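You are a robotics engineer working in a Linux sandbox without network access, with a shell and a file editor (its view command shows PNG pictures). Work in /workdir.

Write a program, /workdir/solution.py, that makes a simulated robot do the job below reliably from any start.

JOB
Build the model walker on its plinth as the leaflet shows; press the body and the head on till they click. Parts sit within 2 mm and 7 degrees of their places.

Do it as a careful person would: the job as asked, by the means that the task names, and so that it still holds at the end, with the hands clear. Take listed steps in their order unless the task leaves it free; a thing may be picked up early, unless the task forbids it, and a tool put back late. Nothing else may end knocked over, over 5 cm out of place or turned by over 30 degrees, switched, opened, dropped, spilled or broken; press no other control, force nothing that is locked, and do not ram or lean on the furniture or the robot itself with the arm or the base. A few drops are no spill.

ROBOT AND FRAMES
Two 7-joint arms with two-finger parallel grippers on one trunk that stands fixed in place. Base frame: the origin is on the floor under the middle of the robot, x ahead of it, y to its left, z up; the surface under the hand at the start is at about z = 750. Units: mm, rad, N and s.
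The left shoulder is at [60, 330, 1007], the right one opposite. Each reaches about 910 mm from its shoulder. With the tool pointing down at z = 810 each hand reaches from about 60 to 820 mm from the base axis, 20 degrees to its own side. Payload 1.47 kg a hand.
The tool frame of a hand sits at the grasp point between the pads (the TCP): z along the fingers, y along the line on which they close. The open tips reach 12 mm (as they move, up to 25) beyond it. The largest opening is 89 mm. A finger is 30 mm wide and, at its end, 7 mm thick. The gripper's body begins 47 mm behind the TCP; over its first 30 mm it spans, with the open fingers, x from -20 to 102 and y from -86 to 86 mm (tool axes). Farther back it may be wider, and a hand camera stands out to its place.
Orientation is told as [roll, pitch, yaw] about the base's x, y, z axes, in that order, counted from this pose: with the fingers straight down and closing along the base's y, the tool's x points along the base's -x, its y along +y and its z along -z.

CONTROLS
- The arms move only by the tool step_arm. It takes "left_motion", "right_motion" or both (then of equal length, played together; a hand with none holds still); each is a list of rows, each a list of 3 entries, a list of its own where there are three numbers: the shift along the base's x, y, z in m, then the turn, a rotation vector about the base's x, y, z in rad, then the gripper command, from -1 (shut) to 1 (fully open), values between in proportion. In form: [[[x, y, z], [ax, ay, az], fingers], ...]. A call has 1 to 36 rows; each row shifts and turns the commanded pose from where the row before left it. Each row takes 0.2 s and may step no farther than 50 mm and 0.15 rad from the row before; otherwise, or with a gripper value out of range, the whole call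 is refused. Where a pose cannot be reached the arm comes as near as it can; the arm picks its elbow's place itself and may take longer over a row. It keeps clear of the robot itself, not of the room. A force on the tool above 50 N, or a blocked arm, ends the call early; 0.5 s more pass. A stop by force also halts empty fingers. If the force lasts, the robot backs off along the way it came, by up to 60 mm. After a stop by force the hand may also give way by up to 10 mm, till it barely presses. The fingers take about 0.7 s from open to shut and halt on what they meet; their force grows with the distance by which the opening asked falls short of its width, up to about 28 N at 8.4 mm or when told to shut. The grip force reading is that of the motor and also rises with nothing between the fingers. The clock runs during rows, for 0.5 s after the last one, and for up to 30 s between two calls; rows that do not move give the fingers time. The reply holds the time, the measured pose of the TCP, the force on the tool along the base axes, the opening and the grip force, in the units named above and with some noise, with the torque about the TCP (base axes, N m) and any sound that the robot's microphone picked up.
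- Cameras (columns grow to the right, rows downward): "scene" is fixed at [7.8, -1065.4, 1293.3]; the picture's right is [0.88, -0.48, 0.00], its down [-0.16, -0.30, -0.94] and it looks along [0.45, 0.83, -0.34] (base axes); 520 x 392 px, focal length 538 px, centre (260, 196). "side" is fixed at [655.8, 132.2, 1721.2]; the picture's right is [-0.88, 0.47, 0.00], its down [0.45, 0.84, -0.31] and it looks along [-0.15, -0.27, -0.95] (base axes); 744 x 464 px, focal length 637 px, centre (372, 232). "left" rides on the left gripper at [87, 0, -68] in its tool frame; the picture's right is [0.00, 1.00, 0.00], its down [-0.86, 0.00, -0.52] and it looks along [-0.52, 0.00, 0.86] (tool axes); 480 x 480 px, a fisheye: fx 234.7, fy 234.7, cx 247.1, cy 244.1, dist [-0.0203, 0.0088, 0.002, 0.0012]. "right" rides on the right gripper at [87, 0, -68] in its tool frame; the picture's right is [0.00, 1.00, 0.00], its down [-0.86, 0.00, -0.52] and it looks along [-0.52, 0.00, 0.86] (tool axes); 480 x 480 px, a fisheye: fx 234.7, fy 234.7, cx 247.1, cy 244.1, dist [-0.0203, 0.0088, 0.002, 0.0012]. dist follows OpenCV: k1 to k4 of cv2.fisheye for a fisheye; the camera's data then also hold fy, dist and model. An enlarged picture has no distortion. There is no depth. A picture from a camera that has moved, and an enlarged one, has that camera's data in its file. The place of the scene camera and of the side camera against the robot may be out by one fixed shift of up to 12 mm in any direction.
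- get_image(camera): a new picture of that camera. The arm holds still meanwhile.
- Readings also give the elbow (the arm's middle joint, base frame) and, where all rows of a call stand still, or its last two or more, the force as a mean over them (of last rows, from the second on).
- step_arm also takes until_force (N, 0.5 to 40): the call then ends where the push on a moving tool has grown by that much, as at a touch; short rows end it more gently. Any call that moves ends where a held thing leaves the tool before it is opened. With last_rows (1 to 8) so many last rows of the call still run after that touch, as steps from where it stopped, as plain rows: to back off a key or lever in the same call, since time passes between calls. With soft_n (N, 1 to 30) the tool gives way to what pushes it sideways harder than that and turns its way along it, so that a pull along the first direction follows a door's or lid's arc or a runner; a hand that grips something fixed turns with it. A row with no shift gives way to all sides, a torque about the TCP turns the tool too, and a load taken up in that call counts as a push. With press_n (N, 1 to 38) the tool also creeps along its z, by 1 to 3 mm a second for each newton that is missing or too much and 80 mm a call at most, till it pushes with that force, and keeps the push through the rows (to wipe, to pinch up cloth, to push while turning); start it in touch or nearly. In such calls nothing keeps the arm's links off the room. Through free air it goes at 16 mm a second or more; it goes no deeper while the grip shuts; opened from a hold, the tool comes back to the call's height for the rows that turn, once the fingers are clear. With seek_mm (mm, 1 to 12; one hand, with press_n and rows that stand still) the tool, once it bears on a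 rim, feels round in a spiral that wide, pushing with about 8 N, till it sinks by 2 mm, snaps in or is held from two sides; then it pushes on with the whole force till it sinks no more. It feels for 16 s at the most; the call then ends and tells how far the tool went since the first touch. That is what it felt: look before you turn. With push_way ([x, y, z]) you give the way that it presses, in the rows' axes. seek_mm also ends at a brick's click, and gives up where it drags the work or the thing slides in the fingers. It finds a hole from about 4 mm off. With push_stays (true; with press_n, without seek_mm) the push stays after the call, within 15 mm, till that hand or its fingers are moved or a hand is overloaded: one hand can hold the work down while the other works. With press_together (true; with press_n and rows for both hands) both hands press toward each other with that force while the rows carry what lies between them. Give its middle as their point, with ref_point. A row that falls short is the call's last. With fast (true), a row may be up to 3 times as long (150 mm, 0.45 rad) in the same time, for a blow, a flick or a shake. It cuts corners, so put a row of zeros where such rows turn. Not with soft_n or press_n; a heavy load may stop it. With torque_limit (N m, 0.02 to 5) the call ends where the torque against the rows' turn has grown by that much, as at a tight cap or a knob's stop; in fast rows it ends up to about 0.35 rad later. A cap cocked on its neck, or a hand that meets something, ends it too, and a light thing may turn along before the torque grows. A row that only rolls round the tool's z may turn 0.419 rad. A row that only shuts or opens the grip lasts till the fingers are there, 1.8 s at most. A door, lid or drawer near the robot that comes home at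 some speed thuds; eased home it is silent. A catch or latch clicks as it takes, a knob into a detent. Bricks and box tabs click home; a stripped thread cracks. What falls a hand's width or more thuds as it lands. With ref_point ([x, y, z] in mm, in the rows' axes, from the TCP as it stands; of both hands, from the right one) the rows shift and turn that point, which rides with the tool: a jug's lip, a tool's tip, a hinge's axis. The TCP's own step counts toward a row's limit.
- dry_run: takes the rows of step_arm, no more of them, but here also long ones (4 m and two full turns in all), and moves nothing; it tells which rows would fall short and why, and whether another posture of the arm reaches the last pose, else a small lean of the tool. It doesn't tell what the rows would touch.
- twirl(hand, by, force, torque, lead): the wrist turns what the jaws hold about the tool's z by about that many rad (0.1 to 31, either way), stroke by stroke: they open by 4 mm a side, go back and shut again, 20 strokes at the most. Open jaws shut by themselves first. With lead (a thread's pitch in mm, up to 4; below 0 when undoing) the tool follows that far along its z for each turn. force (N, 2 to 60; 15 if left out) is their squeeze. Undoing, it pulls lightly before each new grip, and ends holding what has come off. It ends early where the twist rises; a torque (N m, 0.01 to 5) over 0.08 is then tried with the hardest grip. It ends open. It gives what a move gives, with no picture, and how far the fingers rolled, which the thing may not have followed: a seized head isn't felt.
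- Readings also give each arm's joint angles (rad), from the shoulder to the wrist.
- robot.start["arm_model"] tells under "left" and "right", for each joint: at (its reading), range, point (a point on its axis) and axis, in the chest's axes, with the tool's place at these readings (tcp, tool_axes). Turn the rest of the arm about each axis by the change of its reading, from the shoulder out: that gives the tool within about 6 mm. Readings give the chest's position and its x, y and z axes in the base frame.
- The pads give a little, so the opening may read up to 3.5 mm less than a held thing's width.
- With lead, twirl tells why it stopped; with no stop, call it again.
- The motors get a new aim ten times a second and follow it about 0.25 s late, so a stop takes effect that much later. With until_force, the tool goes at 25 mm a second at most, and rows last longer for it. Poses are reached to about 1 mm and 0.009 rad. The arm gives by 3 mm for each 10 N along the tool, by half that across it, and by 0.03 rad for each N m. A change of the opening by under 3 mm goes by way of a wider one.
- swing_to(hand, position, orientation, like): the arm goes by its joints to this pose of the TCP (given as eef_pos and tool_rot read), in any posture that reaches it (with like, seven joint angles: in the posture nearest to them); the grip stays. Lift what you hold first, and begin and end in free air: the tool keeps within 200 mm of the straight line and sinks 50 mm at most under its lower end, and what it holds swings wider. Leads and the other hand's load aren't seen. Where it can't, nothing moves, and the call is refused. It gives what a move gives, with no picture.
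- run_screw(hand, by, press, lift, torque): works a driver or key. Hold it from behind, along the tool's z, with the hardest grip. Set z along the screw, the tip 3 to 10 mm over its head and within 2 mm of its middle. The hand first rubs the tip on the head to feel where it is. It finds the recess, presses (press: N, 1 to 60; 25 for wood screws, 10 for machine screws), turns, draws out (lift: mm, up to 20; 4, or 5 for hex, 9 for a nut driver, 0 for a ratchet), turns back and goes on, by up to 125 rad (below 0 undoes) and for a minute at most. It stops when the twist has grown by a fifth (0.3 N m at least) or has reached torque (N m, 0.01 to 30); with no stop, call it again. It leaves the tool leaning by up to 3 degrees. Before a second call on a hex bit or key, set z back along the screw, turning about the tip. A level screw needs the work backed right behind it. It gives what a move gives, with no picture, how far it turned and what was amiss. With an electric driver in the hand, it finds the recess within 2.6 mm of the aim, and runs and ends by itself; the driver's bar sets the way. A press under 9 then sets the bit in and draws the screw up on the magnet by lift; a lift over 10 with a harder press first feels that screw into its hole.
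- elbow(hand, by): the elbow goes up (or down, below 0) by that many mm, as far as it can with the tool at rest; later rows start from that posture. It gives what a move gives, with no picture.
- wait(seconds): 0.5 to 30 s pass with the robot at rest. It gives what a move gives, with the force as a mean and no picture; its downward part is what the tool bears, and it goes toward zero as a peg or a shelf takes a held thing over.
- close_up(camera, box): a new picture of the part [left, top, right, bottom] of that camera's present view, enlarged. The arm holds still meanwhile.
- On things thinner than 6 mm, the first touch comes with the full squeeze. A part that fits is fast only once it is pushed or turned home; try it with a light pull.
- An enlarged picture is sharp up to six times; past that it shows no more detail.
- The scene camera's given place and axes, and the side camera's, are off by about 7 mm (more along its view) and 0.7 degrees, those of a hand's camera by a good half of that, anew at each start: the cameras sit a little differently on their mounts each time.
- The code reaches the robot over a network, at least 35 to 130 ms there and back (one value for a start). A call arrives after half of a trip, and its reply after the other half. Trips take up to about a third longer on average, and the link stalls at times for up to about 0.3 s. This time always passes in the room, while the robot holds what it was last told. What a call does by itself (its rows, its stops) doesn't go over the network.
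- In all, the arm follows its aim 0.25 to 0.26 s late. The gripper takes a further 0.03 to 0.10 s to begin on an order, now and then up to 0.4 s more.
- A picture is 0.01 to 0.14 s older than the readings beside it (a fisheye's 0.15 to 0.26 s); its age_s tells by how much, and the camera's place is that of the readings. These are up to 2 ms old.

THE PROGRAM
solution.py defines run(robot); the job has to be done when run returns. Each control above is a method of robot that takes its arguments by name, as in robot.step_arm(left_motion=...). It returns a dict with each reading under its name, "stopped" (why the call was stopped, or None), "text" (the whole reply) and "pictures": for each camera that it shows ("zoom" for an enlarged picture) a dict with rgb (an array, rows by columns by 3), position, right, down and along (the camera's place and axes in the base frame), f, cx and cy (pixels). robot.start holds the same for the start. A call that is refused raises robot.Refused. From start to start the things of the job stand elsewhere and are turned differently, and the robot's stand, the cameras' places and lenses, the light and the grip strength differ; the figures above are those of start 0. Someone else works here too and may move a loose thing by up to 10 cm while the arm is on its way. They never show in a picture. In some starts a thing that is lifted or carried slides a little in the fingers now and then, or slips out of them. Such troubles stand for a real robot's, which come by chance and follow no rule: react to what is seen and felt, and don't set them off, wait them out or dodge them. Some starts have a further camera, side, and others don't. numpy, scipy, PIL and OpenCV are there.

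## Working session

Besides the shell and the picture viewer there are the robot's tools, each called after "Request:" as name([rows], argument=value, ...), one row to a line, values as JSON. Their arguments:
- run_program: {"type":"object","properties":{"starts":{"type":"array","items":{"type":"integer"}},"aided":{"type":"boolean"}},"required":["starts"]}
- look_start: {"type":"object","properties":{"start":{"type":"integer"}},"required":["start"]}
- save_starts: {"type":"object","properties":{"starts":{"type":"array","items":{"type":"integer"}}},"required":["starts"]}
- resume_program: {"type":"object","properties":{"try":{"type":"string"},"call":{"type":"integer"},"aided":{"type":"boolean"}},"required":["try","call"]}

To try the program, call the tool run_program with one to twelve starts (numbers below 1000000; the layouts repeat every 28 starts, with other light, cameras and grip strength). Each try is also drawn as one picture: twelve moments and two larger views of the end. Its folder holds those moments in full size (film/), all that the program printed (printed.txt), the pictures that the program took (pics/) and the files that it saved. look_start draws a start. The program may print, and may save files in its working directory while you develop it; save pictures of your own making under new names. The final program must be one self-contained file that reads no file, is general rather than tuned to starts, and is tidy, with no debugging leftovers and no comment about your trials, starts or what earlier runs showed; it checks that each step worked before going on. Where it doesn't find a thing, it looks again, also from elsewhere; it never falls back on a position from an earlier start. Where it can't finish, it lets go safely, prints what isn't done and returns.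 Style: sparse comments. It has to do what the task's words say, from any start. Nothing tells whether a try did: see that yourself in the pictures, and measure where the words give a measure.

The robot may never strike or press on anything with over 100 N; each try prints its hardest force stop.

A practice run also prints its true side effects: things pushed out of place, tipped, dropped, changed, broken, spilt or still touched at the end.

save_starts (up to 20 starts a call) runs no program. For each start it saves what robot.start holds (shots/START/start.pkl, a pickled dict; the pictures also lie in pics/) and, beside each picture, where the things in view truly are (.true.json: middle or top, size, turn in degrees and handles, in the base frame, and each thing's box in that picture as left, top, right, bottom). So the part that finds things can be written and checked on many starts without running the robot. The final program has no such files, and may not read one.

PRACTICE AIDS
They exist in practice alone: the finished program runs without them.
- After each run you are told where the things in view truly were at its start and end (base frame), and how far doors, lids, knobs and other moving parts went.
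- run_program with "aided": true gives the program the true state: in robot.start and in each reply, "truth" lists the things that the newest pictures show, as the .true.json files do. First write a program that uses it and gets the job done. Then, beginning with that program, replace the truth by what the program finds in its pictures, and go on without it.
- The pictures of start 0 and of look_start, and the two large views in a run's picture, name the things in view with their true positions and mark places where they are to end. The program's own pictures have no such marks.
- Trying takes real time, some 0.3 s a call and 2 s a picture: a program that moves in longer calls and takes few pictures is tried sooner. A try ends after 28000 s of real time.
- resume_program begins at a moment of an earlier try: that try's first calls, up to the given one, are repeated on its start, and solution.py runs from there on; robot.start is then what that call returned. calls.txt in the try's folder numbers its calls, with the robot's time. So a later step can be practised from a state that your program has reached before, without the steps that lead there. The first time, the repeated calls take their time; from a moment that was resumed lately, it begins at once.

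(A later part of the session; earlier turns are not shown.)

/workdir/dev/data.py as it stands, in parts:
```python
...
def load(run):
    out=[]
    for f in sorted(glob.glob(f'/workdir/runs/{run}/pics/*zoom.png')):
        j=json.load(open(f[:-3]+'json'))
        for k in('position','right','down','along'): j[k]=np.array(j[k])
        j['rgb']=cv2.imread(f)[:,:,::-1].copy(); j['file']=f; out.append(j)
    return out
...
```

```bash
cd /workdir; cat > dev/brief.sh <<'E'
#!/bin/bash
# brief.sh RUN [from to]: log without the routine lines
awk -v a=${2:-0} -v b=${3:-99999} '$1>=a && $1<=b' /workdir/runs/$1/log.txt | grep -v "step \[" | sed -E 's/ +/ /g; s/ v \[([0-9, ]*)\] [0-9.]+s/ v\1/' | cut -c1-${W:-150}
E
chmod +x dev/brief.sh; dev/brief.sh 022_start56 330
```

```text
 332 c184 => True [0.7 -1.0 -0.6]
 338 c187 check_seat 
 338 c188 #57 track hip [563 66 849] ag -13/64 DOUBT moved 2.9/0.2 err [0.8 -1.0 -0.8] yaw -0.4 tilt 0.2/0 v75
 338 c189 #58 track plinth1234 [560 67 835] ag 85/77 moved 0.4/0.1 v76
 338 c190 #59 track body [560 67 882] ag 91/83 moved 1.0/0.4 err [-0.1 -0.9 0.4] yaw -0.3 tilt 0.3/0 v77
 338 c190 => [0.0 -0.5 -0.9] 0.4 deg
 338 c190 attach 5 engine
 338 c190 grasp right engine w34.0 slant 0 tip [0 12 18] flaw 0.67
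 350 c194 #60 track engine [483 -32 783] ag 71/80 moved 1.0/0.2 err [-0.2 -1.6 0.6] yaw 0.3 tilt 0.2/0 v78
 356 c197 => True op 33.7
 365 c202 #61 track engine [531 74 953] ag 69/73 moved 1.5/0.1 err [-0.3 -0.6 1.0] yaw 0.4 tilt 0.4/0 v79
 365 c203 #62 track body [560 67 883] ag 93/88 moved 0.4/0.1 err [0.2 -0.9 0.7] yaw -0.2 tilt 0.2/0 v80
 369 c206 #63 track engine [530 75 922] ag 70/70 moved 0.6/0.0 err [0.2 -0.4 1.7] yaw -0.1 tilt 0.3/0 v81
 369 c207 #64 track body [561 67 883] ag 70/74 moved 0.5/0.1 err [0.6 -0.8 0.6] yaw -0.2 tilt 0.3/0 v82
 369 c208 #65 track plinth1234 [561 67 835] ag 83/80 moved 0.3/0.2 v83
 375 c212 push_home [-0.1 -0.1 32.0]
 380 c213 => True [1.2 0.0 0.2]
 385 c216 check_seat 
 385 c217 #66 track body [560 67 883] ag 85/84 moved 0.6/0.9 err [0.3 -0.8 0.9] yaw 0.2 tilt 0.7/0 v84
 385 c218 #67 track engine [532 75 887] ag 72/77 moved 1.0/0.5 err [-0.5 -1.1 2.0] yaw 0.2 tilt 1.3/1 v85
 385 c218 => [0.4 0.3 0.9] 0.6 deg
 385 c218 attach 6 claw
 385 c218 grasp right claw w24.0 slant 0 tip [-12 -0 22] flaw 0.68
 394 c221 #68 track claw [585 -243 785] ag 88/71 moved 0.9/0.6 err [0.3 -0.8 0.9] yaw 0.5 tilt 0.3/0 v86
 399 c224 => True op 24.0
 402 c227 #69 track claw [561 20 956] ag 82/71 moved 0.6/0.5 err [0.2 -0.6 1.2] yaw 0.7 tilt 0.7/1 v87
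 402 c228 #70 track body [560 67 883] ag 82/82 moved 0.3/0.8 err [0.2 -1.0 0.8] yaw 0.2 tilt 0.2/0 v88
 409 c233 #71 track claw [563 19 874] ag 84/68 moved 1.1/0.4 err [-0.4 -1.2 1.6] yaw 0.3 tilt 1.0/1 v89
 409 c234 #72 track body [560 68 883] ag 85/75 moved 0.8/0.6 err [-0.1 -0.2 0.8] yaw 0.6 tilt 0.3/0 v90
 413 c237 push_home [-14.8 0.3 -0.1]
 419 c240 #73 track claw [565 35 873] ag 80/75 moved 0.6/0.7 err [0.7 -1.2 1.6] yaw 1.1 tilt 0.9/0 v91
 419 c241 #74 track body [560 68 883] ag 53/73 DOUBT moved 0.4/0.4 err [-0.3 -0.4 1.1] yaw 0.5 tilt 0.2/0 v92
 419 c241 => True [-2.5 0.3 -0.4]
 424 c244 check_seat 
 424 c245 #75 track body [560 68 883] ag 85/86 moved 0.5/0.7 err [-0.3 -0.5 0.6] yaw -0.2 tilt 0.1/0 v93
 424 c246 #76 track claw [565 35 872] ag 88/74 moved 0.6/3.9 err [-0.4 -0.8 1.1] yaw 0.1 tilt 3.0/3 v94
 424 c246 => [-1.3 0.2 -0.5] 3.0 deg
 424 c246 attach 7 drill
 424 c246 grasp right drill w24.0 slant 14 tip [19 0 27] flaw 0.77
 431 c248 #77 track drill [666 -305 786] ag 84/83 moved 0.5/0.8 err [0.4 -1.4 1.6] yaw 0.4 tilt 0.1/0 v95
 436 c251 => True op 23.7
 441 c256 #78 track drill [587 108 952] ag 76/64 moved 3.5/5.0 err [0.5 -0.3 0.7] yaw -0.5 tilt 4.8/4 v96
 441 c257 #79 track body [560 67 883] ag 29/66 DOUBT moved 0.8/1.1 err [-0.4 -1.1 1.0] yaw -0.2 tilt 1.1/0 v97
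 441 c258 #80 track plinth123456 [561 67 836] ag 74/75 moved 0.9/0.1 v98
 449 c263 #81 track drill [586 108 875] ag 83/56 moved 1.5/0.4 err [1.0 -0.7 1.5] yaw -1.0 tilt 0.5/2 v99
 449 c264 #82 track body [560 67 884] ag 69/77 moved 0.4/0.6 err [-0.0 -0.7 2.0] yaw 0.0 tilt 0.4/0 v100
 449 c265 #83 track plinth123456 [561 67 836] ag 79/81 moved 0.3/0.1 v101
 455 c269 push_home [15.3 -0.3 0.5]
 461 c272 #84 track drill [583 92 872] ag 71/67 moved 1.5/2.1 err [0.7 -1.9 0.4] yaw -0.5 tilt 1.7/2 v102
 461 c273 #85 track body [560 68 884] ag 48/70 DOUBT moved 0.3/0.3 err [0.0 -1.1 2.2] yaw 0.2 tilt 0.5/0 v103
 461 c274 #86 track plinth123456 [561 67 836] ag 75/77 moved 0.6/0.4 v104
 461 c274 => True [1.2 -1.0 -1.2]
 466 c277 check_seat 
 466 c278 #87 track body [560 67 883] ag 91/81 moved 1.4/1.0 err [-0.2 -0.9 1.1] yaw -0.1 tilt 0.5/0 v105
 466 c279 #88 track drill [582 92 871] ag 73/73 moved 1.0/5.6 err [1.2 -0.9 0.3] yaw -0.4 tilt 4.2/4 v106
 466 c279 => [1.5 -0.1 -1.4] 3.8 deg
 466 c279 nudge (6, 7)
 475 c283 #89 track body [560 68 883] ag 90/81 moved 1.2/0.5 err [0.3 0.1 0.8] yaw -0.2 tilt 0.4/0 v107
 504 c296 check_seat 
 504 c297 #90 track body [560 68 882] ag 88/82 moved 0.5/0.5 err [1.4 0.8 0.4] yaw -0.1 tilt 0.9/0 v108
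 504 c298 #91 track claw [566 36 870] ag 70/51 moved 2.8/6.4 err [2.0 0.7 -1.0] yaw -2.5 tilt 6.0/4 v109
 504 c298 TROUBLE the claw is not seen on the model
 504 c298 survey 
 513 c306 review 
 513 c306 #92 track plinth [561 67 776] ag 81/85 moved 0.8/0.6 err [1.1 -1.3 1.1] yaw -0.5 tilt 0.1/0 v112, 113
 513 c306 #93 track leg [563 51 811] ag 83/67 moved 0.8/0.6 err [1.5 -1.4 1.1] yaw -0.4 tilt 0.7/0 v112, 113
 513 c306 #94 track leg [570 79 811] ag 82/66 moved 1.0/0.4 err [0.8 -1.7 0.9] yaw 0.7 tilt 0.1/0 v112, 113
 513 c306 #95 track hip [563 65 851] ag 24/78 DOUBT moved 0.7/0.7 err [0.8 -1.7 1.4] yaw -0.2 tilt 0.3/0 v112, 113
 513 c306 #96 track body [560 66 883] ag 65/72 moved 0.6/0.6 err [1.2 -0.8 0.5] yaw -0.0 tilt 0.3/0 v112, 113
 513 c306 #97 track engine [533 74 886] ag 69/67 moved 0.1/1.6 err [0.7 -1.3 1.0] yaw -0.4 tilt 1.8/2 v112, 113
 513 c306 #98 track claw [565 34 872] ag 84/74 moved 1.4/4.1 err [1.2 -0.9 0.8] yaw 0.6 tilt 4.0/4 v112, 113
 513 c306 #99 track drill [582 91 872] ag 76/76 moved 1.3/2.6 err [1.1 -1.0 0.5] yaw -0.6 tilt 2.5/3 v112, 113
 513 c306 => True 1:[-0.3 -0.4 -0.6] 0.6 deg 2:[-0.7 -0.3 -0.7] 0.4 deg 3:[0.0 0.0 0.0] 0.0 deg 4:[-0.5 0.3 -0.2] 0.6 deg 5:[0.0 -0.0 0.1] 1.6 deg 6:[
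 513 c306 => missing [] built [0, 1, 2, 3, 4, 5, 6, 7]
 513 c306 attach 8 head
 513 c306 grasp right head w24.1 slant 30 tip [0 -1 19] flaw 1.19
 535 c310 #100 track head [449 28 763] ag 85/78 moved 0.5/1.1 err [-0.2 -0.6 1.7] yaw 0.1 tilt 89.4/90 v114
 540 c313 => True op 24.0
 542 c314 set_down [500 -100 759] tilt 0 slant 59
 548 c317 #101 track head [499 -100 820] ag 53/78 DOUBT moved 0.5/1.0 err [1.1 -1.1 0.6] yaw -0.1 tilt 0.9/1 v115
 559 c324 #102 track head [501 -99 770] ag 56/85 DOUBT moved 0.9/0.3 err [1.1 -1.1 0.6] yaw -0.2 tilt 0.5/0 v116
 559 c324 grasp right head w24.2 slant 0 tip [0 -0 7] flaw 0.46
 563 c327 #103 track head [501 -100 769] ag 89/72 moved 0.6/0.8 err [1.4 -1.7 0.4] yaw -0.3 tilt 0.4/0 v117
 568 c330 => True op 24.1
 573 c334 #104 track head [559 67 943] ag 90/72 moved 1.8/0.8 err [0.4 -0.4 1.6] yaw -0.0 tilt 0.5/0 v118
 573 c335 #105 track body [560 66 883] ag 88/73 moved 0.4/0.4 err [1.3 -1.6 0.9] yaw -0.0 tilt 0.7/0 v119
 579 c340 #106 track head [562 66 927] ag 89/87 moved 1.0/0.6 err [1.0 -1.1 0.9] yaw -0.1 tilt 1.6/1 v120
 579 c341 #107 track body [560 67 883] ag 85/71 moved 1.1/0.4 err [0.6 -1.1 1.3] yaw -0.0 tilt 1.1/0 v121
 584 c345 push_home [0.1 0.1 11.8]
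 591 c348 => True [1.3 -1.5 -0.6]
 596 c351 check_seat 
 596 c352 #108 track body [560 67 883] ag 81/72 moved 0.7/0.8 err [0.0 -0.7 0.9] yaw 0.4 tilt 0.4/0 v122
 596 c353 #109 track head [561 67 911] ag 84/40 DOUBT moved 1.8/0.6 err [1.1 -0.8 -0.0] yaw 0.2 tilt 0.7/1 v123
 596 c353 TROUBLE the head is not seen on the model
 596 c353 survey 
 605 c360 review 
 605 c360 #110 track plinth [561 67 776] ag 81/85 moved 0.2/0.1 err [1.1 -1.2 1.3] yaw -0.6 tilt 0.2/0 v126, 127
 605 c360 #111 track leg [563 51 811] ag 84/67 moved 0.7/0.6 err [1.5 -1.2 1.2] yaw 0.3 tilt 0.8/0 v126, 127
 605 c360 #112 track leg [570 80 811] ag 83/67 moved 0.8/0.4 err [0.9 -1.3 1.1] yaw 0.8 tilt 0.1/0 v126, 127
 605 c360 #113 track hip [563 66 851] ag 17/77 DOUBT moved 0.2/0.5 err [0.4 -0.9 1.5] yaw 0.0 tilt 0.3/0 v126, 127
 605 c360 #114 track body [561 66 883] ag 71/72 moved 0.7/0.3 err [0.8 -1.8 0.7] yaw 0.4 tilt 0.2/0 v126, 127
 605 c360 #115 track engine [534 74 886] ag 68/66 moved 0.7/0.6 err [0.5 -1.0 1.3] yaw 0.2 tilt 0.6/1 v126, 127
 605 c360 #116 track claw [566 35 872] ag 80/70 moved 1.3/4.4 err [1.1 -1.3 0.8] yaw 1.1 tilt 4.2/5 v126, 127
 605 c360 #117 track drill [583 92 872] ag 77/76 moved 2.4/3.8 err [1.6 -1.6 0.6] yaw -0.2 tilt 4.0/5 v126, 127
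 605 c360 #118 track head [562 67 912] ag 89/60 moved 0.6/0.6 err [1.7 -1.3 0.5] yaw 0.1 tilt 0.5/1 v126, 127
 605 c360 => True 1:[-0.1 -0.3 -0.6] 0.6 deg 2:[-0.3 -0.2 -0.7] 0.4 deg 3:[0.0 0.0 0.0] 0.0 deg 4:[-0.6 -0.1 -0.2] 0.3 deg 5:[0.7 -0.2 0.2] 0.6 deg 6:
 605 c360 => missing [] built [0, 1, 2, 3, 4, 5, 6, 7, 8]
 605 c360 inspect 
 629 c368 review 
 629 c368 #119 track plinth [561 68 775] ag 76/86 moved 1.5/0.1 err [1.2 -0.1 0.3] yaw -0.5 tilt 0.3/0 v128, 129, 130
 629 c368 #120 track leg [563 52 810] ag 87/76 moved 0.6/0.4 err [1.6 0.3 0.3] yaw 0.4 tilt 0.1/0 v128, 129, 130
 629 c368 #121 track leg [570 81 810] ag 86/65 moved 1.0/0.6 err [1.5 0.2 -0.0] yaw 0.4 tilt 0.6/0 v128, 129, 130
 629 c368 #122 track hip [564 68 851] ag 22/57 DOUBT moved 0.9/0.6 err [0.6 1.2 0.6] yaw 0.4 tilt 0.7/0 v128, 129, 130
 629 c368 #123 track body [561 69 882] ag 80/73 moved 0.6/0.3 err [1.1 0.7 0.3] yaw 0.3 tilt 0.1/0 v128, 129, 130
 629 c368 #124 track engine [534 75 886] ag 62/78 moved 0.5/0.7 err [0.6 0.5 0.7] yaw 0.5 tilt 0.8/1 v128, 129, 130
 629 c368 #125 track claw [566 36 871] ag 80/77 moved 2.5/4.8 err [1.3 -0.4 -0.0] yaw 0.2 tilt 4.6/5 v128, 129, 130
 629 c368 #126 track drill [583 94 871] ag 81/77 moved 2.0/4.4 err [2.1 0.1 -0.3] yaw 0.1 tilt 4.5/5 v128, 129, 130
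 629 c368 #127 track head [562 68 911] ag 90/57 moved 0.9/0.9 err [2.1 -0.3 -0.1] yaw -0.6 tilt 0.1/1 v128, 129, 130
 629 c368 => True 1:[0.1 -0.2 -0.5] 0.4 deg 2:[0.1 -0.6 -0.8] 0.6 deg 3:[0.0 0.0 0.0] 0.0 deg 4:[0.5 0.1 0.4] 0.3 deg 5:[-0.5 -0.2 -0.0] 0.7 deg 6:[-2
 629 c368 nudge (6, 7)
 639 c371 #128 track body [561 68 883] ag 86/84 moved 0.3/0.9 err [1.0 0.5 0.5] yaw 0.4 tilt 0.8/0 v131
 668 c384 check_seat 
 668 c385 #129 track body [561 68 882] ag 86/84 moved 0.7/0.1 err [0.7 0.9 0.4] yaw 0.3 tilt 0.9/0 v132
 668 c386 #130 track claw [566 36 871] ag 73/67 moved 1.8/3.0 err [1.1 -0.4 0.3] yaw 0.2 tilt 3.1/3 v133
 668 c386 => [-1.3 0.3 -1.2] 3.0 deg
 668 c386 check_seat 
 668 c387 #131 track body [561 68 882] ag 84/82 moved 0.3/0.1 err [0.8 0.8 0.2] yaw 0.3 tilt 0.9/0 v134
 668 c388 #132 track drill [583 93 870] ag 76/79 moved 2.9/3.9 err [1.8 1.5 -1.1] yaw 0.2 tilt 3.5/3 v135
 668 c388 => [1.8 0.3 -2.3] 3.9 deg
 673 c389 end cpu 152
```

```bash
cd /workdir; grep -nE "attach|TROUBLE|grasp|set_down|put_away|=> (True|False) op|nudge|reseat|HEARD|REFUSED|POSTURE|back_out" runs/022_start59/log.txt | sed -E 's/ +/ /g' | cut -c1-130
```

```text
19: 59 c46 grasp right plinth w16.0 slant 0 tip [0 -0 20] flaw 0.82
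22: 117 c53 => True op 16.0
23: 119 c54 set_down [440 -148 750] tilt 0 slant 0
29: 132 c64 attach 1 leg
30: 132 c64 grasp right leg w16.2 slant 0 tip [-0 -0 38] flaw 0.62
33: 141 c70 => True op 16.1
46: 161 c89 attach 2 leg
47: 161 c89 grasp right leg w16.2 slant 0 tip [4 -0 38] flaw 0.72
50: 171 c95 => True op 16.0
64: 197 c117 attach 3 hip
65: 197 c117 grasp right hip w49.0 slant 12 tip [-0 -1 8] flaw 0.43
68: 209 c123 => True op 49.3
83: 231 c144 attach 4 body
84: 231 c144 grasp right body w50.1 slant 0 tip [-0 -1 23] flaw 0.34
87: 243 c150 => True op 50.0
102: 262 c172 attach 5 engine
103: 262 c172 grasp right engine w34.0 slant 0 tip [0 12 18] flaw 0.67
106: 277 c179 => True op 34.1
119: 302 c198 attach 6 claw
120: 302 c198 grasp left claw w18.3 slant 58 tip [-0 -13 14] flaw 0.55
123: 320 c206 => True op 17.8
124: 322 c207 set_down [476 32 750] tilt 0 slant 30
130: 338 c217 grasp left claw w24.0 slant 0 tip [-12 -0 22] flaw 0.68
133: 346 c223 => True op 23.6
134: 349 c225 POSTURE left [0.82 0.68 0.00 0.96 0.00 1.51 0.91] [-0.23 -0.36 0.05 1.05 -0.02 -0.70 -1.67]
135: 349 c225 swing_to STOPPED/HEARD stopped (left hand): the held thing left the tool; the commanded pose is now the measured one
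136: 349 c225 TROUBLE the swing was stopped: stopped (left hand): the held thing left the tool; the commanded pose is now the meas
137: 349 c225 TROUBLE the claw has left the fingers
150: 358 c235 attach 6 claw
151: 358 c235 grasp left claw w50.6 slant 0 tip [-3 -0 25] flaw 0.43
154: 393 c242 => True op 51.2
155: 394 c243 set_down [471 55 759] tilt 89 slant 0
161: 406 c252 grasp left claw w50.6 slant 0 tip [-3 -0 25] flaw 0.43
164: 419 c257 => True op 50.8
165: 421 c258 set_down [471 55 759] tilt 89 slant 0
171: 431 c266 grasp left claw w50.6 slant 0 tip [-3 -0 25] flaw 0.43
174: 445 c271 => True op 50.7
176: 447 c272 TROUBLE the claw has left the fingers
189: 452 c281 attach 6 claw
190: 452 c281 grasp left claw w50.6 slant 0 tip [-3 -0 25] flaw 0.43
193: 481 c288 => True op 50.8
194: 482 c289 set_down [470 55 759] tilt 89 slant 0
200: 492 c297 grasp left claw w50.6 slant 0 tip [-3 -0 25] flaw 0.43
203: 506 c302 => True op 50.8
204: 508 c303 set_down [470 55 759] tilt 89 slant 0
210: 518 c311 grasp left claw w50.6 slant 0 tip [-3 -0 25] flaw 0.43
213: 533 c316 => True op 51.2
214: 535 c317 set_down [470 55 759] tilt 89 slant 0
220: 545 c325 grasp left claw w50.6 slant 0 tip [-3 -0 25] flaw 0.43
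223: 558 c330 => True op 51.0
224: 560 c331 set_down [470 55 759] tilt 89 slant 0
230: 570 c339 grasp left claw w50.6 slant 0 tip [-3 -0 25] flaw 0.43
233: 583 c344 => True op 50.6
234: 585 c345 set_down [470 55 759] tilt 89 slant 0
240: 595 c353 grasp left claw w50.6 slant 0 tip [-3 -0 25] flaw 0.43
243: 609 c357 => True op 50.9
244: 610 c358 set_down [470 55 759] tilt 89 slant 0
250: 621 c366 grasp left claw w50.6 slant 0 tip [-3 -0 25] flaw 0.43
253: 634 c371 => True op 51.1
254: 636 c372 set_down [470 55 759] tilt 89 slant 0
260: 647 c380 grasp left claw w50.6 slant 0 tip [-3 -0 25] flaw 0.43
263: 661 c386 => True op 50.9
264: 663 c387 set_down [470 55 759] tilt 89 slant 0
270: 673 c395 grasp left claw w50.6 slant 0 tip [-3 -0 25] flaw 0.43
273: 686 c400 => True op 51.1
274: 688 c401 set_down [470 55 759] tilt 89 slant 0
280: 699 c409 grasp left claw w50.6 slant 0 tip [-3 -0 25] flaw 0.43
283: 713 c414 => True op 50.8
284: 714 c415 set_down [470 55 759] tilt 89 slant 0
290: 724 c423 TROUBLE no good hold on the claw was had
301: 729 c430 attach 6 claw
302: 729 c430 grasp left claw w50.6 slant 0 tip [-3 -0 25] flaw 0.43
305: 750 c437 => True op 51.1
306: 752 c438 set_down [470 55 759] tilt 89 slant 0
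312: 762 c446 grasp left claw w50.6 slant 0 tip [-3 -0 25] flaw 0.43
315: 776 c451 => True op 51.4
316: 778 c452 set_down [470 55 759] tilt 89 slant 0
322: 788 c460 grasp left claw w50.6 slant 0 tip [-3 -0 25] flaw 0.43
325: 806 c465 => True op 51.2
326: 808 c466 set_down [470 55 759] tilt 89 slant 0
332: 819 c474 grasp left claw w24.0 slant 30 tip [6 -0 31] flaw 0.91
335: 834 c480 => True op 24.2
336: 836 c481 set_down [476 32 750] tilt 0 slant 59
341: 849 c489 TROUBLE something is in the way of the claw
342: 849 c489 put_away 
356: 867 c503 attach 6 claw
357: 867 c503 grasp left claw w24.0 slant 0 tip [-12 -0 22] flaw 0.68
360: 883 c510 => True op 23.9
374: 907 c531 reseat 6
375: 907 c531 nudge [6]
383: 929 c545 attach 7 drill
384: 929 c545 grasp left drill w24.0 slant 37 tip [-9 0 40] flaw 0.45
387: 944 c552 => True op 24.0
388: 946 c553 set_down [561 -8 767] tilt 72 slant 17
394: 960 c564 grasp right drill w24.0 slant 13 tip [-8 0 33] flaw 0.45
397: 975 c571 => True op 24.1
398: 977 c572 set_down [572 8 759] tilt 0 slant 59
404: 992 c582 grasp left drill w24.0 slant 0 tip [12 0 22] flaw 0.67
407: 1005 c589 => True op 23.8
421: 1031 c613 nudge (6, 7)
435: 1064 c634 attach 8 head
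436: 1064 c634 grasp left head w24.2 slant 0 tip [0 -0 7] flaw 0.46
439: 1079 c641 => True op 24.1
465: 1118 c669 attach 6 claw
466: 1118 c669 TROUBLE the claw is not to be seen
481: 1133 c679 attach 6 claw
482: 1133 c679 grasp right claw w24.0 slant 24 tip [2 -0 39] flaw 0.80
485: 1159 c686 => True op 24.2
486: 1160 c687 set_down [553 -7 768] tilt 89 slant 0
492: 1174 c698 grasp left claw w50.6 slant 0 tip [-3 -0 25] flaw 0.43
495: 1196 c705 => True op 50.5
496: 1198 c706 set_down [553 -7 768] tilt 89 slant 0
502: 1209 c715 grasp left claw w50.6 slant 1 tip [-3 -0 25] flaw 0.43
505: 1224 c720 => True op 51.2
506: 1226 c721 set_down [553 -7 768] tilt 89 slant 0
512: 1237 c729 grasp left claw w50.6 slant 1 tip [-3 -0 25] flaw 0.43
515: 1250 c734 => True op 50.8
516: 1252 c735 set_down [553 -6 768] tilt 89 slant 0
522: 1263 c744 grasp left claw w50.6 slant 0 tip [-3 -0 25] flaw 0.43
525: 1278 c749 => True op 51.1
526: 1280 c750 set_down [553 -6 768] tilt 89 slant 0
532: 1291 c758 grasp left claw w50.6 slant 0 tip [-3 -0 25] flaw 0.43
535: 1304 c763 => True op 50.9
536: 1305 c764 set_down [553 -6 768] tilt 89 slant 0
542: 1317 c773 grasp left claw w50.6 slant 0 tip [-3 -0 25] flaw 0.43
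545: 1330 c778 => True op 51.1
546: 1332 c779 set_down [553 -6 768] tilt 89 slant 0
552: 1342 c787 grasp left claw w50.6 slant 0 tip [-3 -0 25] flaw 0.43
555: 1355 c792 => True op 51.1
556: 1356 c793 set_down [553 -6 768] tilt 89 slant 0
562: 1366 c801 grasp left claw w50.6 slant 0 tip [-3 -0 25] flaw 0.43
565: 1380 c806 => True op 50.8
566: 1381 c807 set_down [553 -6 768] tilt 89 slant 0
571: 1386 c811 TROUBLE the claw has left the fingers
587: 1396 c821 attach 6 claw
588: 1396 c821 grasp left claw w50.6 slant 15 tip [2 -1 25] flaw 0.59
591: 1421 c828 => True op 51.2
593: 1423 c829 TROUBLE the claw has left the fingers
608: 1430 c838 attach 6 claw
609: 1430 c838 grasp left claw w50.6 slant 15 tip [2 -1 25] flaw 0.59
612: 1457 c845 => True op 51.0
613: 1459 c846 set_down [563 -2 768] tilt 89 slant 15
619: 1474 c857 grasp left claw w24.0 slant 60 tip [10 -0 23] flaw 0.80
622: 1489 c864 => True op 24.1
623: 1491 c865 set_down [572 -4 759] tilt 0 slant 29
629: 1506 c876 grasp right claw w24.0 slant 0 tip [-12 -0 22] flaw 0.68
632: 1522 c883 => True op 24.0
659: 1558 c913 nudge (6, 7)
```

```bash
cd /workdir; sed -n '360,382p;415,466p' runs/022_start59/log.txt | sed -E 's/ +/ /g; s/ v \[([0-9, ]*)\] [0-9.]+s/ v\1/' | cut -c1-160
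```

```text
 883 c510 => True op 23.9
 888 c514 #139 track claw [484 -133 947] ag 77/63 moved 1.3/1.1 err [-0.9 -0.2 1.4] yaw 1.4 tilt 0.2/1 v148
 888 c515 #140 track body [440 -150 874] ag 87/89 moved 1.1/0.0 err [-1.1 -0.3 1.4] yaw -0.4 tilt 0.2/0 v149
 894 c520 #141 track claw [483 -132 864] ag 79/71 moved 0.6/0.3 err [-1.5 -0.2 0.3] yaw 0.6 tilt 0.2/1 v150
 894 c521 #142 track body [441 -151 876] ag 81/78 moved 2.0/1.9 err [0.4 -0.9 2.6] yaw -0.0 tilt 2.0/0 v151
 896 c522 push_home [-15.1 0.1 -0.0]
 900 c523 step [-16.1 -1.7 0.6] uf 3.5 -> [484.8 -145.0 883.1] F [-0.3 0.4 -0.7] op 23.7 
 902 c525 #143 track claw [470 -133 864] ag 72/72 moved 0.4/0.3 err [-1.8 0.0 1.2] yaw 1.4 tilt 1.9/3 v152
 902 c526 #144 track body [439 -150 874] ag 59/80 DOUBT moved 2.8/3.0 err [-2.0 -1.0 0.4] yaw -0.5 tilt 0.9/1 v153
 902 c526 => True [-2.9 0.0 -0.9]
 907 c529 check_seat 
 907 c530 #145 track body [439 -150 873] ag 85/90 moved 1.1/1.1 err [-1.7 0.1 0.3] yaw 0.5 tilt 0.1/0 v154
 907 c531 #146 track claw [470 -133 862] ag 75/76 moved 1.1/4.7 err [-1.1 -0.0 0.6] yaw 0.8 tilt 7.6/8 v155
 907 c531 => [-3.8 0.1 -1.7] 7.5 deg
 907 c531 reseat 6
 907 c531 nudge [6]
 914 c535 #147 track body [440 -150 873] ag 88/89 moved 0.7/0.0 err [-1.3 0.1 -0.2] yaw 0.6 tilt 0.1/0 v156
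 920 c538 step [-0.7 0.1 -60.9] uf 5 -> [508.9 -141.3 894.3] F [-0.6 0.4 1.1] op 5.0 
 924 c539 step [-13.6 -1.3 2.3] uf 4 -> [495.1 -142.0 897.7] F [1.3 0.3 0.2] op 4.8 
 929 c543 check_seat 
 929 c544 #148 track body [440 -150 873] ag 86/91 moved 0.5/0.2 err [-0.9 0.1 0.1] yaw -0.3 tilt 0.1/0 v157
 929 c545 #149 track claw [468 -133 862] ag 81/78 moved 1.3/2.8 err [-1.0 -0.2 0.4] yaw -0.0 tilt 2.9/3 v158
 929 c545 => [-1.1 0.1 -0.7] 2.8 deg
 1026 c608 #162 track body [440 -150 874] ag 89/89 moved 0.5/0.9 err [-1.1 0.1 0.6] yaw 0.0 tilt 1.2/1 v171
 1026 c608 => True [2.1 0.5 0.2]
 1031 c611 check_seat 
 1031 c612 #163 track body [440 -150 873] ag 92/85 moved 0.7/0.9 err [-1.3 0.3 0.0] yaw 0.1 tilt 0.4/0 v172
 1031 c613 #164 track drill [407 -138 861] ag 81/90 moved 1.7/6.0 err [-2.0 0.6 -0.7] yaw 0.4 tilt 5.2/5 v173
 1031 c613 => [2.6 0.3 -1.6] 5.7 deg
 1031 c613 nudge (6, 7)
 1037 c617 #165 track body [440 -150 873] ag 90/92 moved 0.7/0.3 err [-0.7 0.5 -0.3] yaw 0.1 tilt 0.2/0 v174
 1043 c620 step [0.4 0.6 -58.5] uf 5 -> [510.6 -140.8 897.3] F [0.5 -0.2 -0.3] op 6.0 
 1046 c621 step [-14.6 -1.9 -0.9] uf 4 -> [496.4 -141.6 895.7] F [0.5 0.4 1.0] op 6.0 
 1055 c625 step [0.2 -0.9 -59.3] uf 5 -> [371.0 -157.4 897.6] F [0.8 0.9 0.3] op 6.0 
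 1058 c626 step [13.6 2.8 -0.8] uf 4 -> [383.7 -155.6 897.1] F [0.4 0.3 0.2] op 6.0 
 1064 c630 check_seat 
 1064 c631 #166 track body [441 -150 873] ag 87/91 moved 0.6/0.2 err [-1.2 0.4 -0.0] yaw -0.1 tilt 0.2/0 v175
 1064 c632 #167 track claw [469 -133 862] ag 68/75 moved 2.1/4.1 err [-0.7 0.7 -0.5] yaw 0.2 tilt 4.2/4 v176
 1064 c632 => [-1.5 0.2 -1.5] 4.1 deg
 1064 c632 check_seat 
 1064 c633 #168 track body [441 -150 873] ag 88/91 moved 0.3/0.1 err [-1.2 0.2 0.3] yaw -0.1 tilt 0.2/0 v177
 1064 c634 #169 track drill [410 -138 862] ag 77/88 moved 1.2/2.6 err [-1.0 0.2 0.1] yaw -0.1 tilt 2.4/3 v178
 1064 c634 => [0.8 -0.1 -0.9] 2.6 deg
 1064 c634 attach 8 head
 1064 c634 grasp left head w24.2 slant 0 tip [0 -0 7] flaw 0.46
 1074 c638 #170 track head [628 149 760] ag 91/82 moved 0.9/0.9 err [-2.0 0.9 -0.2] yaw -0.1 tilt 0.3/0 v179
 1078 c640 step [0.1 0.0 -36.2] uf 5 -> [628.2 148.5 781.4] F [-1.1 0.0 0.1] op 33.4 
 1079 c641 => True op 24.1
 1084 c645 #171 track head [440 -150 932] ag 89/69 moved 1.0/0.3 err [-0.6 1.4 0.7] yaw 0.4 tilt 0.4/0 v180
 1084 c646 #172 track body [441 -149 872] ag 86/79 moved 1.4/0.5 err [-1.3 0.6 -1.1] yaw -0.2 tilt 0.3/0 v181
 1089 c651 #173 track head [441 -149 916] ag 88/80 moved 0.6/0.4 err [-1.4 1.6 -0.2] yaw -0.2 tilt 0.6/0 v182
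 1089 c652 #174 track body [441 -150 873] ag 85/72 moved 1.6/0.4 err [-1.2 0.2 0.5] yaw -0.2 tilt 0.7/0 v183
 1092 c654 push_home [0.1 0.2 12.3]
 1094 c655 step [-0.0 0.2 -14.3] uf 5 -> [442.4 -149.7 927.4] F [-0.2 -0.6 -0.1] op 24.1 stopped in row 9 (left hand): the force on the tool changed 
 1096 c656 step [-0.9 0.3 -6.3] uf 5 -> [441.5 -150.0 927.2] F [-1.3 -0.2 0.4] op 24.1 stopped in row 4 (left hand): the force on the tool changed 
 1098 c657 step [-0.0 0.1 -12.1] uf 20 -> [442.0 -151.1 922.7] F [-1.3 1.9 9.2] op 24.1 snap
 1098 c657 => True [-0.6 1.8 -0.4]
 1103 c660 check_seat 
 1103 c661 #175 track body [441 -150 873] ag 92/89 moved 0.9/0.5 err [-0.7 0.2 -0.3] yaw -0.0 tilt 0.3/0 v184
 1103 c662 #176 track head [441 -149 902] ag 85/80 moved 2.1/1.1 err [-0.9 1.1 -0.3] yaw -0.2 tilt 1.0/2 v185
 1103 c662 => [0.1 -0.1 0.3] 1.2 deg
 1103 c662 inspect 
 1118 c669 review 
 1118 c669 #177 track plinth [440 -149 766] ag 69/78 moved 0.8/0.1 err [-0.8 -0.1 0.4] yaw 0.1 tilt 0.1/0 v186, 187, 188
 1118 c669 #178 track leg [455 -143 802] ag 82/78 moved 0.4/0.4 err [-1.1 0.2 0.9] yaw -0.3 tilt 0.2/0 v186, 187, 188
 1118 c669 #179 track leg [425 -146 802] ag 77/71 moved 0.5/0.4 err [-0.8 0.2 1.2] yaw -0.1 tilt 0.4/0 v186, 187, 188
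 1118 c669 #180 track hip [441 -148 842] ag 71/67 moved 0.6/0.8 err [-1.2 -0.7 1.2] yaw 0.5 tilt 0.6/0 v186, 187, 188
 1118 c669 #181 track body [441 -150 873] ag 85/69 moved 0.5/0.8 err [-0.9 -0.5 0.4] yaw 0.1 tilt 0.2/0 v186, 187, 188
 1118 c669 #182 track engine [444 -179 877] ag 62/70 moved 0.3/2.2 err [-1.0 -0.5 0.9] yaw -0.0 tilt 2.2/2 v186, 187, 188
 1118 c669 #183 track claw [458 -143 856] ag -44/13 DOUBT moved 15.6/2.0 err [-64.5 -12.6 72.6] yaw -113.3 tilt 1.9/90 v186, 187, 188
 1118 c669 #184 track drill [410 -139 862] ag 70/67 moved 1.3/3.9 err [-0.8 0.2 0.2] yaw 0.2 tilt 3.7/4 v186, 187, 188
 1118 c669 #185 track head [441 -149 902] ag 87/69 moved 0.6/2.0 err [-1.5 0.8 0.3] yaw -1.2 tilt 1.6/2 v186, 187, 188
 1118 c669 => True 1:[-0.3 0.3 -0.1] 0.4 deg 2:[-0.4 0.0 0.2] 0.4 deg 3:[-0.5 0.4 -0.0] 0.8 deg 4:[-0.1 0.2 -0.5] 0.8 deg 5:[0.1 -0.3 -0.0] 2.2 deg 7:[0.8 0.0 -
 1118 c669 attach 6 claw
 1118 c669 TROUBLE the claw is not to be seen
```

```bash
cd /workdir; python - <<'E'
import pickle
D=pickle.load(open('runs/022_start59/dev.pkl','rb'))
for n in range(172,190):
    v=D['views'][n]; print(n,v['call'],v['tool'][:3,3].round(),[(x['name'][:9],x['centre'],x['tilt'],x['yaw']) for x in v['truth'] if x['name'] in('claw arm','walker body')])
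E
sed -n '655,672p' runs/022_start59/calls.txt | cut -c1-200; S=300 python dev/show.py 022_start59 v176 v180 v181 v182 v183 v184 v185 v186 v187 v188
```

```text
172 612 [ 393. -153.  954.] [('claw arm', [469.0, -133.0, 862.0], 4, -174.0), ('walker bo', [441.0, -150.0, 873.0], 0, -174.0)]
173 613 [ 393. -153.  954.] [('claw arm', [469.0, -133.0, 862.0], 4, -174.0), ('walker bo', [441.0, -150.0, 873.0], 0, -174.0)]
174 617 [ 440. -149.  977.] [('claw arm', [469.0, -133.0, 862.0], 4, -174.0), ('walker bo', [441.0, -150.0, 873.0], 0, -174.0)]
175 631 [ 441. -150.  976.] [('claw arm', [470.0, -134.0, 862.0], 4, -174.0), ('walker bo', [442.0, -150.0, 873.0], 0, -174.0)]
176 632 [ 441. -150.  976.] [('claw arm', [470.0, -134.0, 862.0], 4, -174.0), ('walker bo', [442.0, -150.0, 873.0], 0, -174.0)]
177 633 [ 441. -150.  976.] [('claw arm', [470.0, -134.0, 862.0], 4, -174.0), ('walker bo', [442.0, -150.0, 873.0], 0, -174.0)]
178 634 [ 441. -150.  976.] [('claw arm', [470.0, -134.0, 862.0], 4, -174.0), ('walker bo', [442.0, -150.0, 873.0], 0, -174.0)]
179 638 [628. 150. 852.] [('claw arm', [470.0, -134.0, 862.0], 4, -174.0), ('walker bo', [442.0, -150.0, 873.0], 0, -174.0)]
180 645 [ 441. -149.  953.] [('claw arm', [470.0, -134.0, 862.0], 4, -174.0), ('walker bo', [442.0, -150.0, 873.0], 0, -174.0)]
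181 646 [ 441. -149.  953.] [('claw arm', [470.0, -134.0, 862.0], 4, -174.0), ('walker bo', [442.0, -150.0, 873.0], 0, -174.0)]
182 651 [ 441. -150.  937.] [('claw arm', [470.0, -134.0, 862.0], 5, -174.0), ('walker bo', [442.0, -150.0, 873.0], 0, -174.0)]
183 652 [ 441. -150.  937.] [('claw arm', [470.0, -134.0, 862.0], 5, -174.0), ('walker bo', [442.0, -150.0, 873.0], 0, -174.0)]
184 661 [ 442. -151.  993.] [('claw arm', [522.0, -130.0, 783.0], 90, -61.0), ('walker bo', [442.0, -150.0, 873.0], 0, -174.0)]
185 662 [ 442. -151.  993.] [('claw arm', [522.0, -130.0, 783.0], 90, -61.0), ('walker bo', [442.0, -150.0, 873.0], 0, -174.0)]
186 664 [405. -51. 931.] [('claw arm', [522.0, -130.0, 783.0], 90, -61.0), ('walker bo', [442.0, -150.0, 873.0], 0, -174.0)]
187 666 [460. -45. 917.] [('claw arm', [522.0, -130.0, 783.0], 90, -61.0), ('walker bo', [442.0, -150.0, 873.0], 0, -174.0)]
188 669 [ 466. -225.  966.] [('claw arm', [522.0, -130.0, 783.0], 90, -61.0), ('walker bo', [442.0, -150.0, 873.0], 0, -174.0)]
189 674 [ 560.  345. 1125.] [('claw arm', [522.0, -130.0, 783.0], 90, -61.0), ('walker bo', [442.0, -150.0, 873.0], 0, -174.0)]
655 1094.2 s step_arm
656 1095.6 s step_arm
657 1098.5 s step_arm
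658 1099.9 s step_arm
659 1101.6 s step_arm
660 1103.4 s step_arm
661 1103.4 s close_up
662 1103.7 s close_up
663 1107.0 s swing_to
664 1107.0 s close_up
665 1111.2 s swing_to
666 1111.3 s close_up
667 1116.0 s swing_to
668 1117.8 s swing_to
669 1117.9 s close_up
670 1127.4 s swing_to
671 1129.3 s step_arm
672 1131.0 s swing_to
```

View /tmp/v.png

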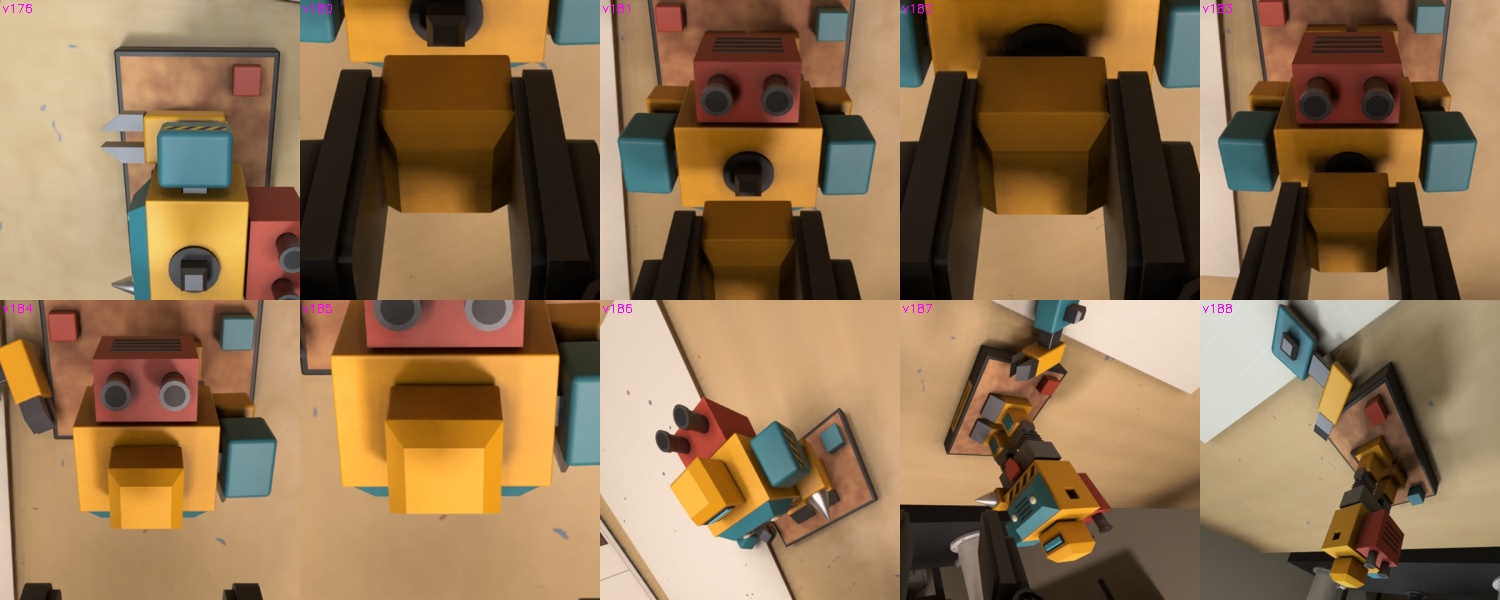

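```bash
cd /workdir; sed -n '332,356p;466,481p' runs/022_start59/log.txt | sed -E 's/ +/ /g; s/ v \[([0-9, ]*)\] [0-9.]+s/ v\1/' | cut -c1-160; cat dev/t_plan.py; sed -n 19,22p runs/022_start59/log.txt | cut -c1-150; sed -n 44,54p runs/022_start59/calls.txt
```

```text
 819 c474 grasp left claw w24.0 slant 30 tip [6 -0 31] flaw 0.91
 830 c477 #129 track claw [486 31 765] ag 85/78 moved 1.0/0.3 err [-0.6 0.3 1.0] yaw 108.7 tilt 90.1/90 v140
 833 c479 step [-1.3 17.9 -31.7] uf 5 -> [475.7 13.3 785.2] F [0.1 -0.9 0.0] op 33.7 
 834 c480 => True op 24.2
 836 c481 set_down [476 32 750] tilt 0 slant 59
 842 c485 #130 track claw [488 39 823] ag 68/78 moved 3.4/0.7 err [-0.4 -0.4 -0.2] yaw -0.4 tilt 0.6/1 v141
 844 c486 step [0.4 -0.0 -37.7] uf 5 -> [474.5 58.4 806.0] F [0.7 0.3 -0.2] op 24.2 
 846 c487 step [0.4 0.3 -15.9] uf 5 -> [474.2 58.6 802.2] F [0.8 1.5 1.3] op 24.2 stopped in row 5 (left hand): the force on the tool changed 
 847 c488 step [0.7 0.1 -12.1] uf 5 -> [474.5 58.5 802.2] F [-0.2 0.2 1.9] op 24.2 stopped in row 3 (left hand): the force on the tool changed 
 849 c489 TROUBLE something is in the way of the claw
 849 c489 put_away 
 849 c490 #131 track claw [488 38 825] ag 69/78 moved 5.9/0.1 err [-0.9 -0.1 0.2] yaw -0.1 tilt 0.3/0 v142
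 854 c492 step [0.0 0.0 -83.7] uf 5 -> [570.1 47.3 811.3] F [-0.1 0.5 0.5] op 24.2 stopped in row 15 (left hand): the force on the tool changed 
 855 c493 step [0.5 -0.4 -34.6] uf 5 -> [570.1 47.3 811.3] F [-0.1 0.6 0.8] op 24.2 stopped in row 2 (left hand): the force on the tool changed 
 859 c496 survey 
 867 c503 review 
 867 c503 #132 track plinth [440 -149 767] ag 80/91 moved 0.1/0.0 err [-0.6 0.0 1.2] yaw 0.1 tilt 0.0/0 v146, 145
 867 c503 #133 track leg [455 -143 803] ag 75/76 moved 0.3/0.3 err [-1.0 0.4 1.7] yaw -0.2 tilt 0.2/0 v146, 145
 867 c503 #134 track leg [425 -146 803] ag 72/73 moved 0.1/0.3 err [-1.0 0.3 1.7] yaw 0.2 tilt 0.3/0 v146, 145
 867 c503 #135 track hip [440 -148 843] ag 48/73 DOUBT moved 0.6/1.0 err [-0.9 -0.6 2.2] yaw -0.4 tilt 0.8/0 v146, 145
 867 c503 #136 track body [440 -151 874] ag 81/75 moved 1.7/0.7 err [-1.0 -1.0 0.5] yaw -0.4 tilt 0.2/0 v146, 145
 867 c503 #137 track engine [443 -178 878] ag 55/77 DOUBT moved 1.6/1.0 err [-0.8 0.0 0.8] yaw -0.3 tilt 0.9/0 v146, 145
 867 c503 => True 1:[-0.2 0.2 0.0] 0.3 deg 2:[-0.1 -0.0 -0.1] 0.3 deg 3:[0.4 0.3 0.4] 1.0 deg 4:[0.5 0.9 -1.4] 0.7 deg 5:[-0.6 -1.3 0.7] 1.0 deg
 867 c503 => missing [] built [0, 1, 2, 3, 4, 5]
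 867 c503 attach 6 claw
 1118 c669 TROUBLE the claw is not to be seen
 1118 c669 survey 
 1133 c677 review 
 1133 c677 #186 track plinth [440 -149 767] ag 75/81 moved 1.0/0.1 err [-0.6 0.1 1.3] yaw 0.1 tilt 0.0/0 v192, 191
 1133 c677 #187 track leg [455 -143 803] ag 77/78 moved 0.5/0.2 err [-0.9 0.2 1.8] yaw -0.0 tilt 0.1/0 v192, 191
 1133 c677 #188 track leg [425 -146 803] ag 77/70 moved 0.3/0.6 err [-0.9 0.1 1.8] yaw -0.4 tilt 0.3/0 v192, 191
 1133 c677 #189 track hip [441 -148 843] ag 54/71 DOUBT moved 0.8/0.4 err [-1.2 -1.2 2.0] yaw -0.1 tilt 0.4/0 v192, 191
 1133 c677 #190 track body [441 -151 874] ag 84/79 moved 0.8/0.2 err [-1.1 -0.7 1.0] yaw 0.0 tilt 0.2/0 v192, 191
 1133 c677 #191 track engine [444 -179 878] ag 62/77 moved 0.5/2.3 err [-0.9 -0.7 1.7] yaw 0.2 tilt 2.2/2 v192, 191
 1133 c677 #192 track claw [451 -137 868] ag -42/18 DOUBT moved 17.2/6.7 err [-70.5 -7.0 85.5] yaw -113.6 tilt 6.9/90 v192, 191
 1133 c677 #193 track drill [410 -139 863] ag 69/78 moved 1.1/4.1 err [-1.0 0.0 1.2] yaw 0.5 tilt 3.9/4 v192, 191
 1133 c677 #194 track head [441 -149 903] ag 87/67 moved 0.6/1.0 err [-1.0 0.7 1.0] yaw -0.4 tilt 0.9/2 v192, 191
 1133 c677 => True 1:[-0.2 0.4 -0.1] 0.2 deg 2:[-0.1 0.3 -0.1] 0.6 deg 3:[-0.2 0.7 0.1] 0.4 deg 4:[0.3 -0.2 -0.7] 0.2 deg 5:[-0.2 -0.4 0.3] 2.3 deg 7:[0.9 0.0 -
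 1133 c679 #195 recog claw [522 -130 783] ag 79/67 riv [783] err [-0.4 0.3 0.4] yaw 0.3 tilt 90.7/90 v194, 193
 1133 c679 => missing [] built [0, 1, 2, 3, 4, 5, 7, 8]
 1133 c679 attach 6 claw
exec(open('/workdir/dev/ds.py').read())
CAL=pickle.load(open('/workdir/dev/cal.pkl','rb'))
def world(d):
    r=Run(d); V=r.views[:2]
    for h,e in r.eyes.items(): e.error,e.zoom,e.doubt=CAL[d][h]
    for v in V: balance_colours(v)
    B=Builder(r.link.robot); room=B.room; room.find_sheets(V); f=f'/workdir/dev/cache/w{r.start}.pkl'
    if not os.path.exists(f):
        for t in r.parts:
            W=r.of(t,('part','near')); W.sort(key=lambda v:np.linalg.norm(v.origin-t['centre']))
            room.things.append(recognise([NAME[t['name']]],np.array(t['centre']),W,room.besides(),room.likelihood))
        pickle.dump([(t.kind,t.pose) for t in room.things],open(f,'wb'))
    room.things=[Thing(k,T) for k,T in pickle.load(open(f,'rb'))]
    B.built={0:[t for t in room.things if t.kind=='plinth'][0]}
    return r,B
def desc(plan,thing): return '%s%d>%d'%(plan.hand.name[0].upper(),np.degrees(slant(thing.pose@plan.hold.tool)),np.degrees(slant(plan.goal@plan.hold.tool)))
if __name__=='__main__':
  sel=[int(a) for a in sys.argv[1:]]
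  for d in RUNS:
    if sel and int(d.split('start')[1]) not in sel: continue
    r,B=world(d); room=B.room; t0=time.time(); line=[]
    pl=B.built[0]; p=plan_plinth(room,B.hands,pl)
    if p: line.append('plinth %s %d mm %d deg to %s'%(desc(p,pl),gap(pl.pose,p.goal)[0],np.degrees(gap(pl.pose,p.goal)[1]),p.goal[:2,3].round())); pl.pose=p.goal; line.append('AGAIN' if plan_plinth(room,B.hands,pl) else '')
    for k in range(1,9):
        w=[STEPS[k].kind[:2]+':']
        for _ in range(4):
            o=[(plan_move(room,B.hands,t,Site(room,t,B.place_of(k),B.way_in(k),steepest=.6,weight=1.6)),t) for t in B.loose(STEPS[k].kind)]
            t=o[0][1]; o=[x for x in o if x[0]]
            if not o: w.append('NONE(%d,%d)'%tuple(t.centre[:2])); break
            p,t=min(o,key=lambda x:x[0].cost); w.append(desc(p,t)+'(%.1f)'%p.cost); t.pose=p.goal
            if p.final: break
        t.pose=B.place_of(k); B.built[k]=t; line.append(''.join(w))
    print(r.start,'%ds'%(time.time()-t0),' '.join(line),flush=True)
   59 c46   grasp right plinth w16.0 slant 0 tip [0 -0 20] flaw 0.82
  112 c50     #12 track plinth [589 -158 776] ag 87/93  moved 0.5/0.2 err [-0.3 0.3 1.0] yaw -0.1 tilt 0.0/0 v [32] 0.1s
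  115 c52     step [0.7 0.9 -36.5] uf 5 -> [588.6 -156.8 803.7] F [0.3 0.1 0.5] op 25.4  
  117 c53     => True op 16.0
44 93.8 s close_up
45 97.9 s close_up
46 98.0 s close_up
47 107.8 s swing_to
48 109.2 s step_arm
49 111.5 s swing_to
50 111.5 s close_up
51 113.0 s step_arm
52 115.4 s step_arm
53 117.3 s step_arm
54 119.0 s step_arm
```

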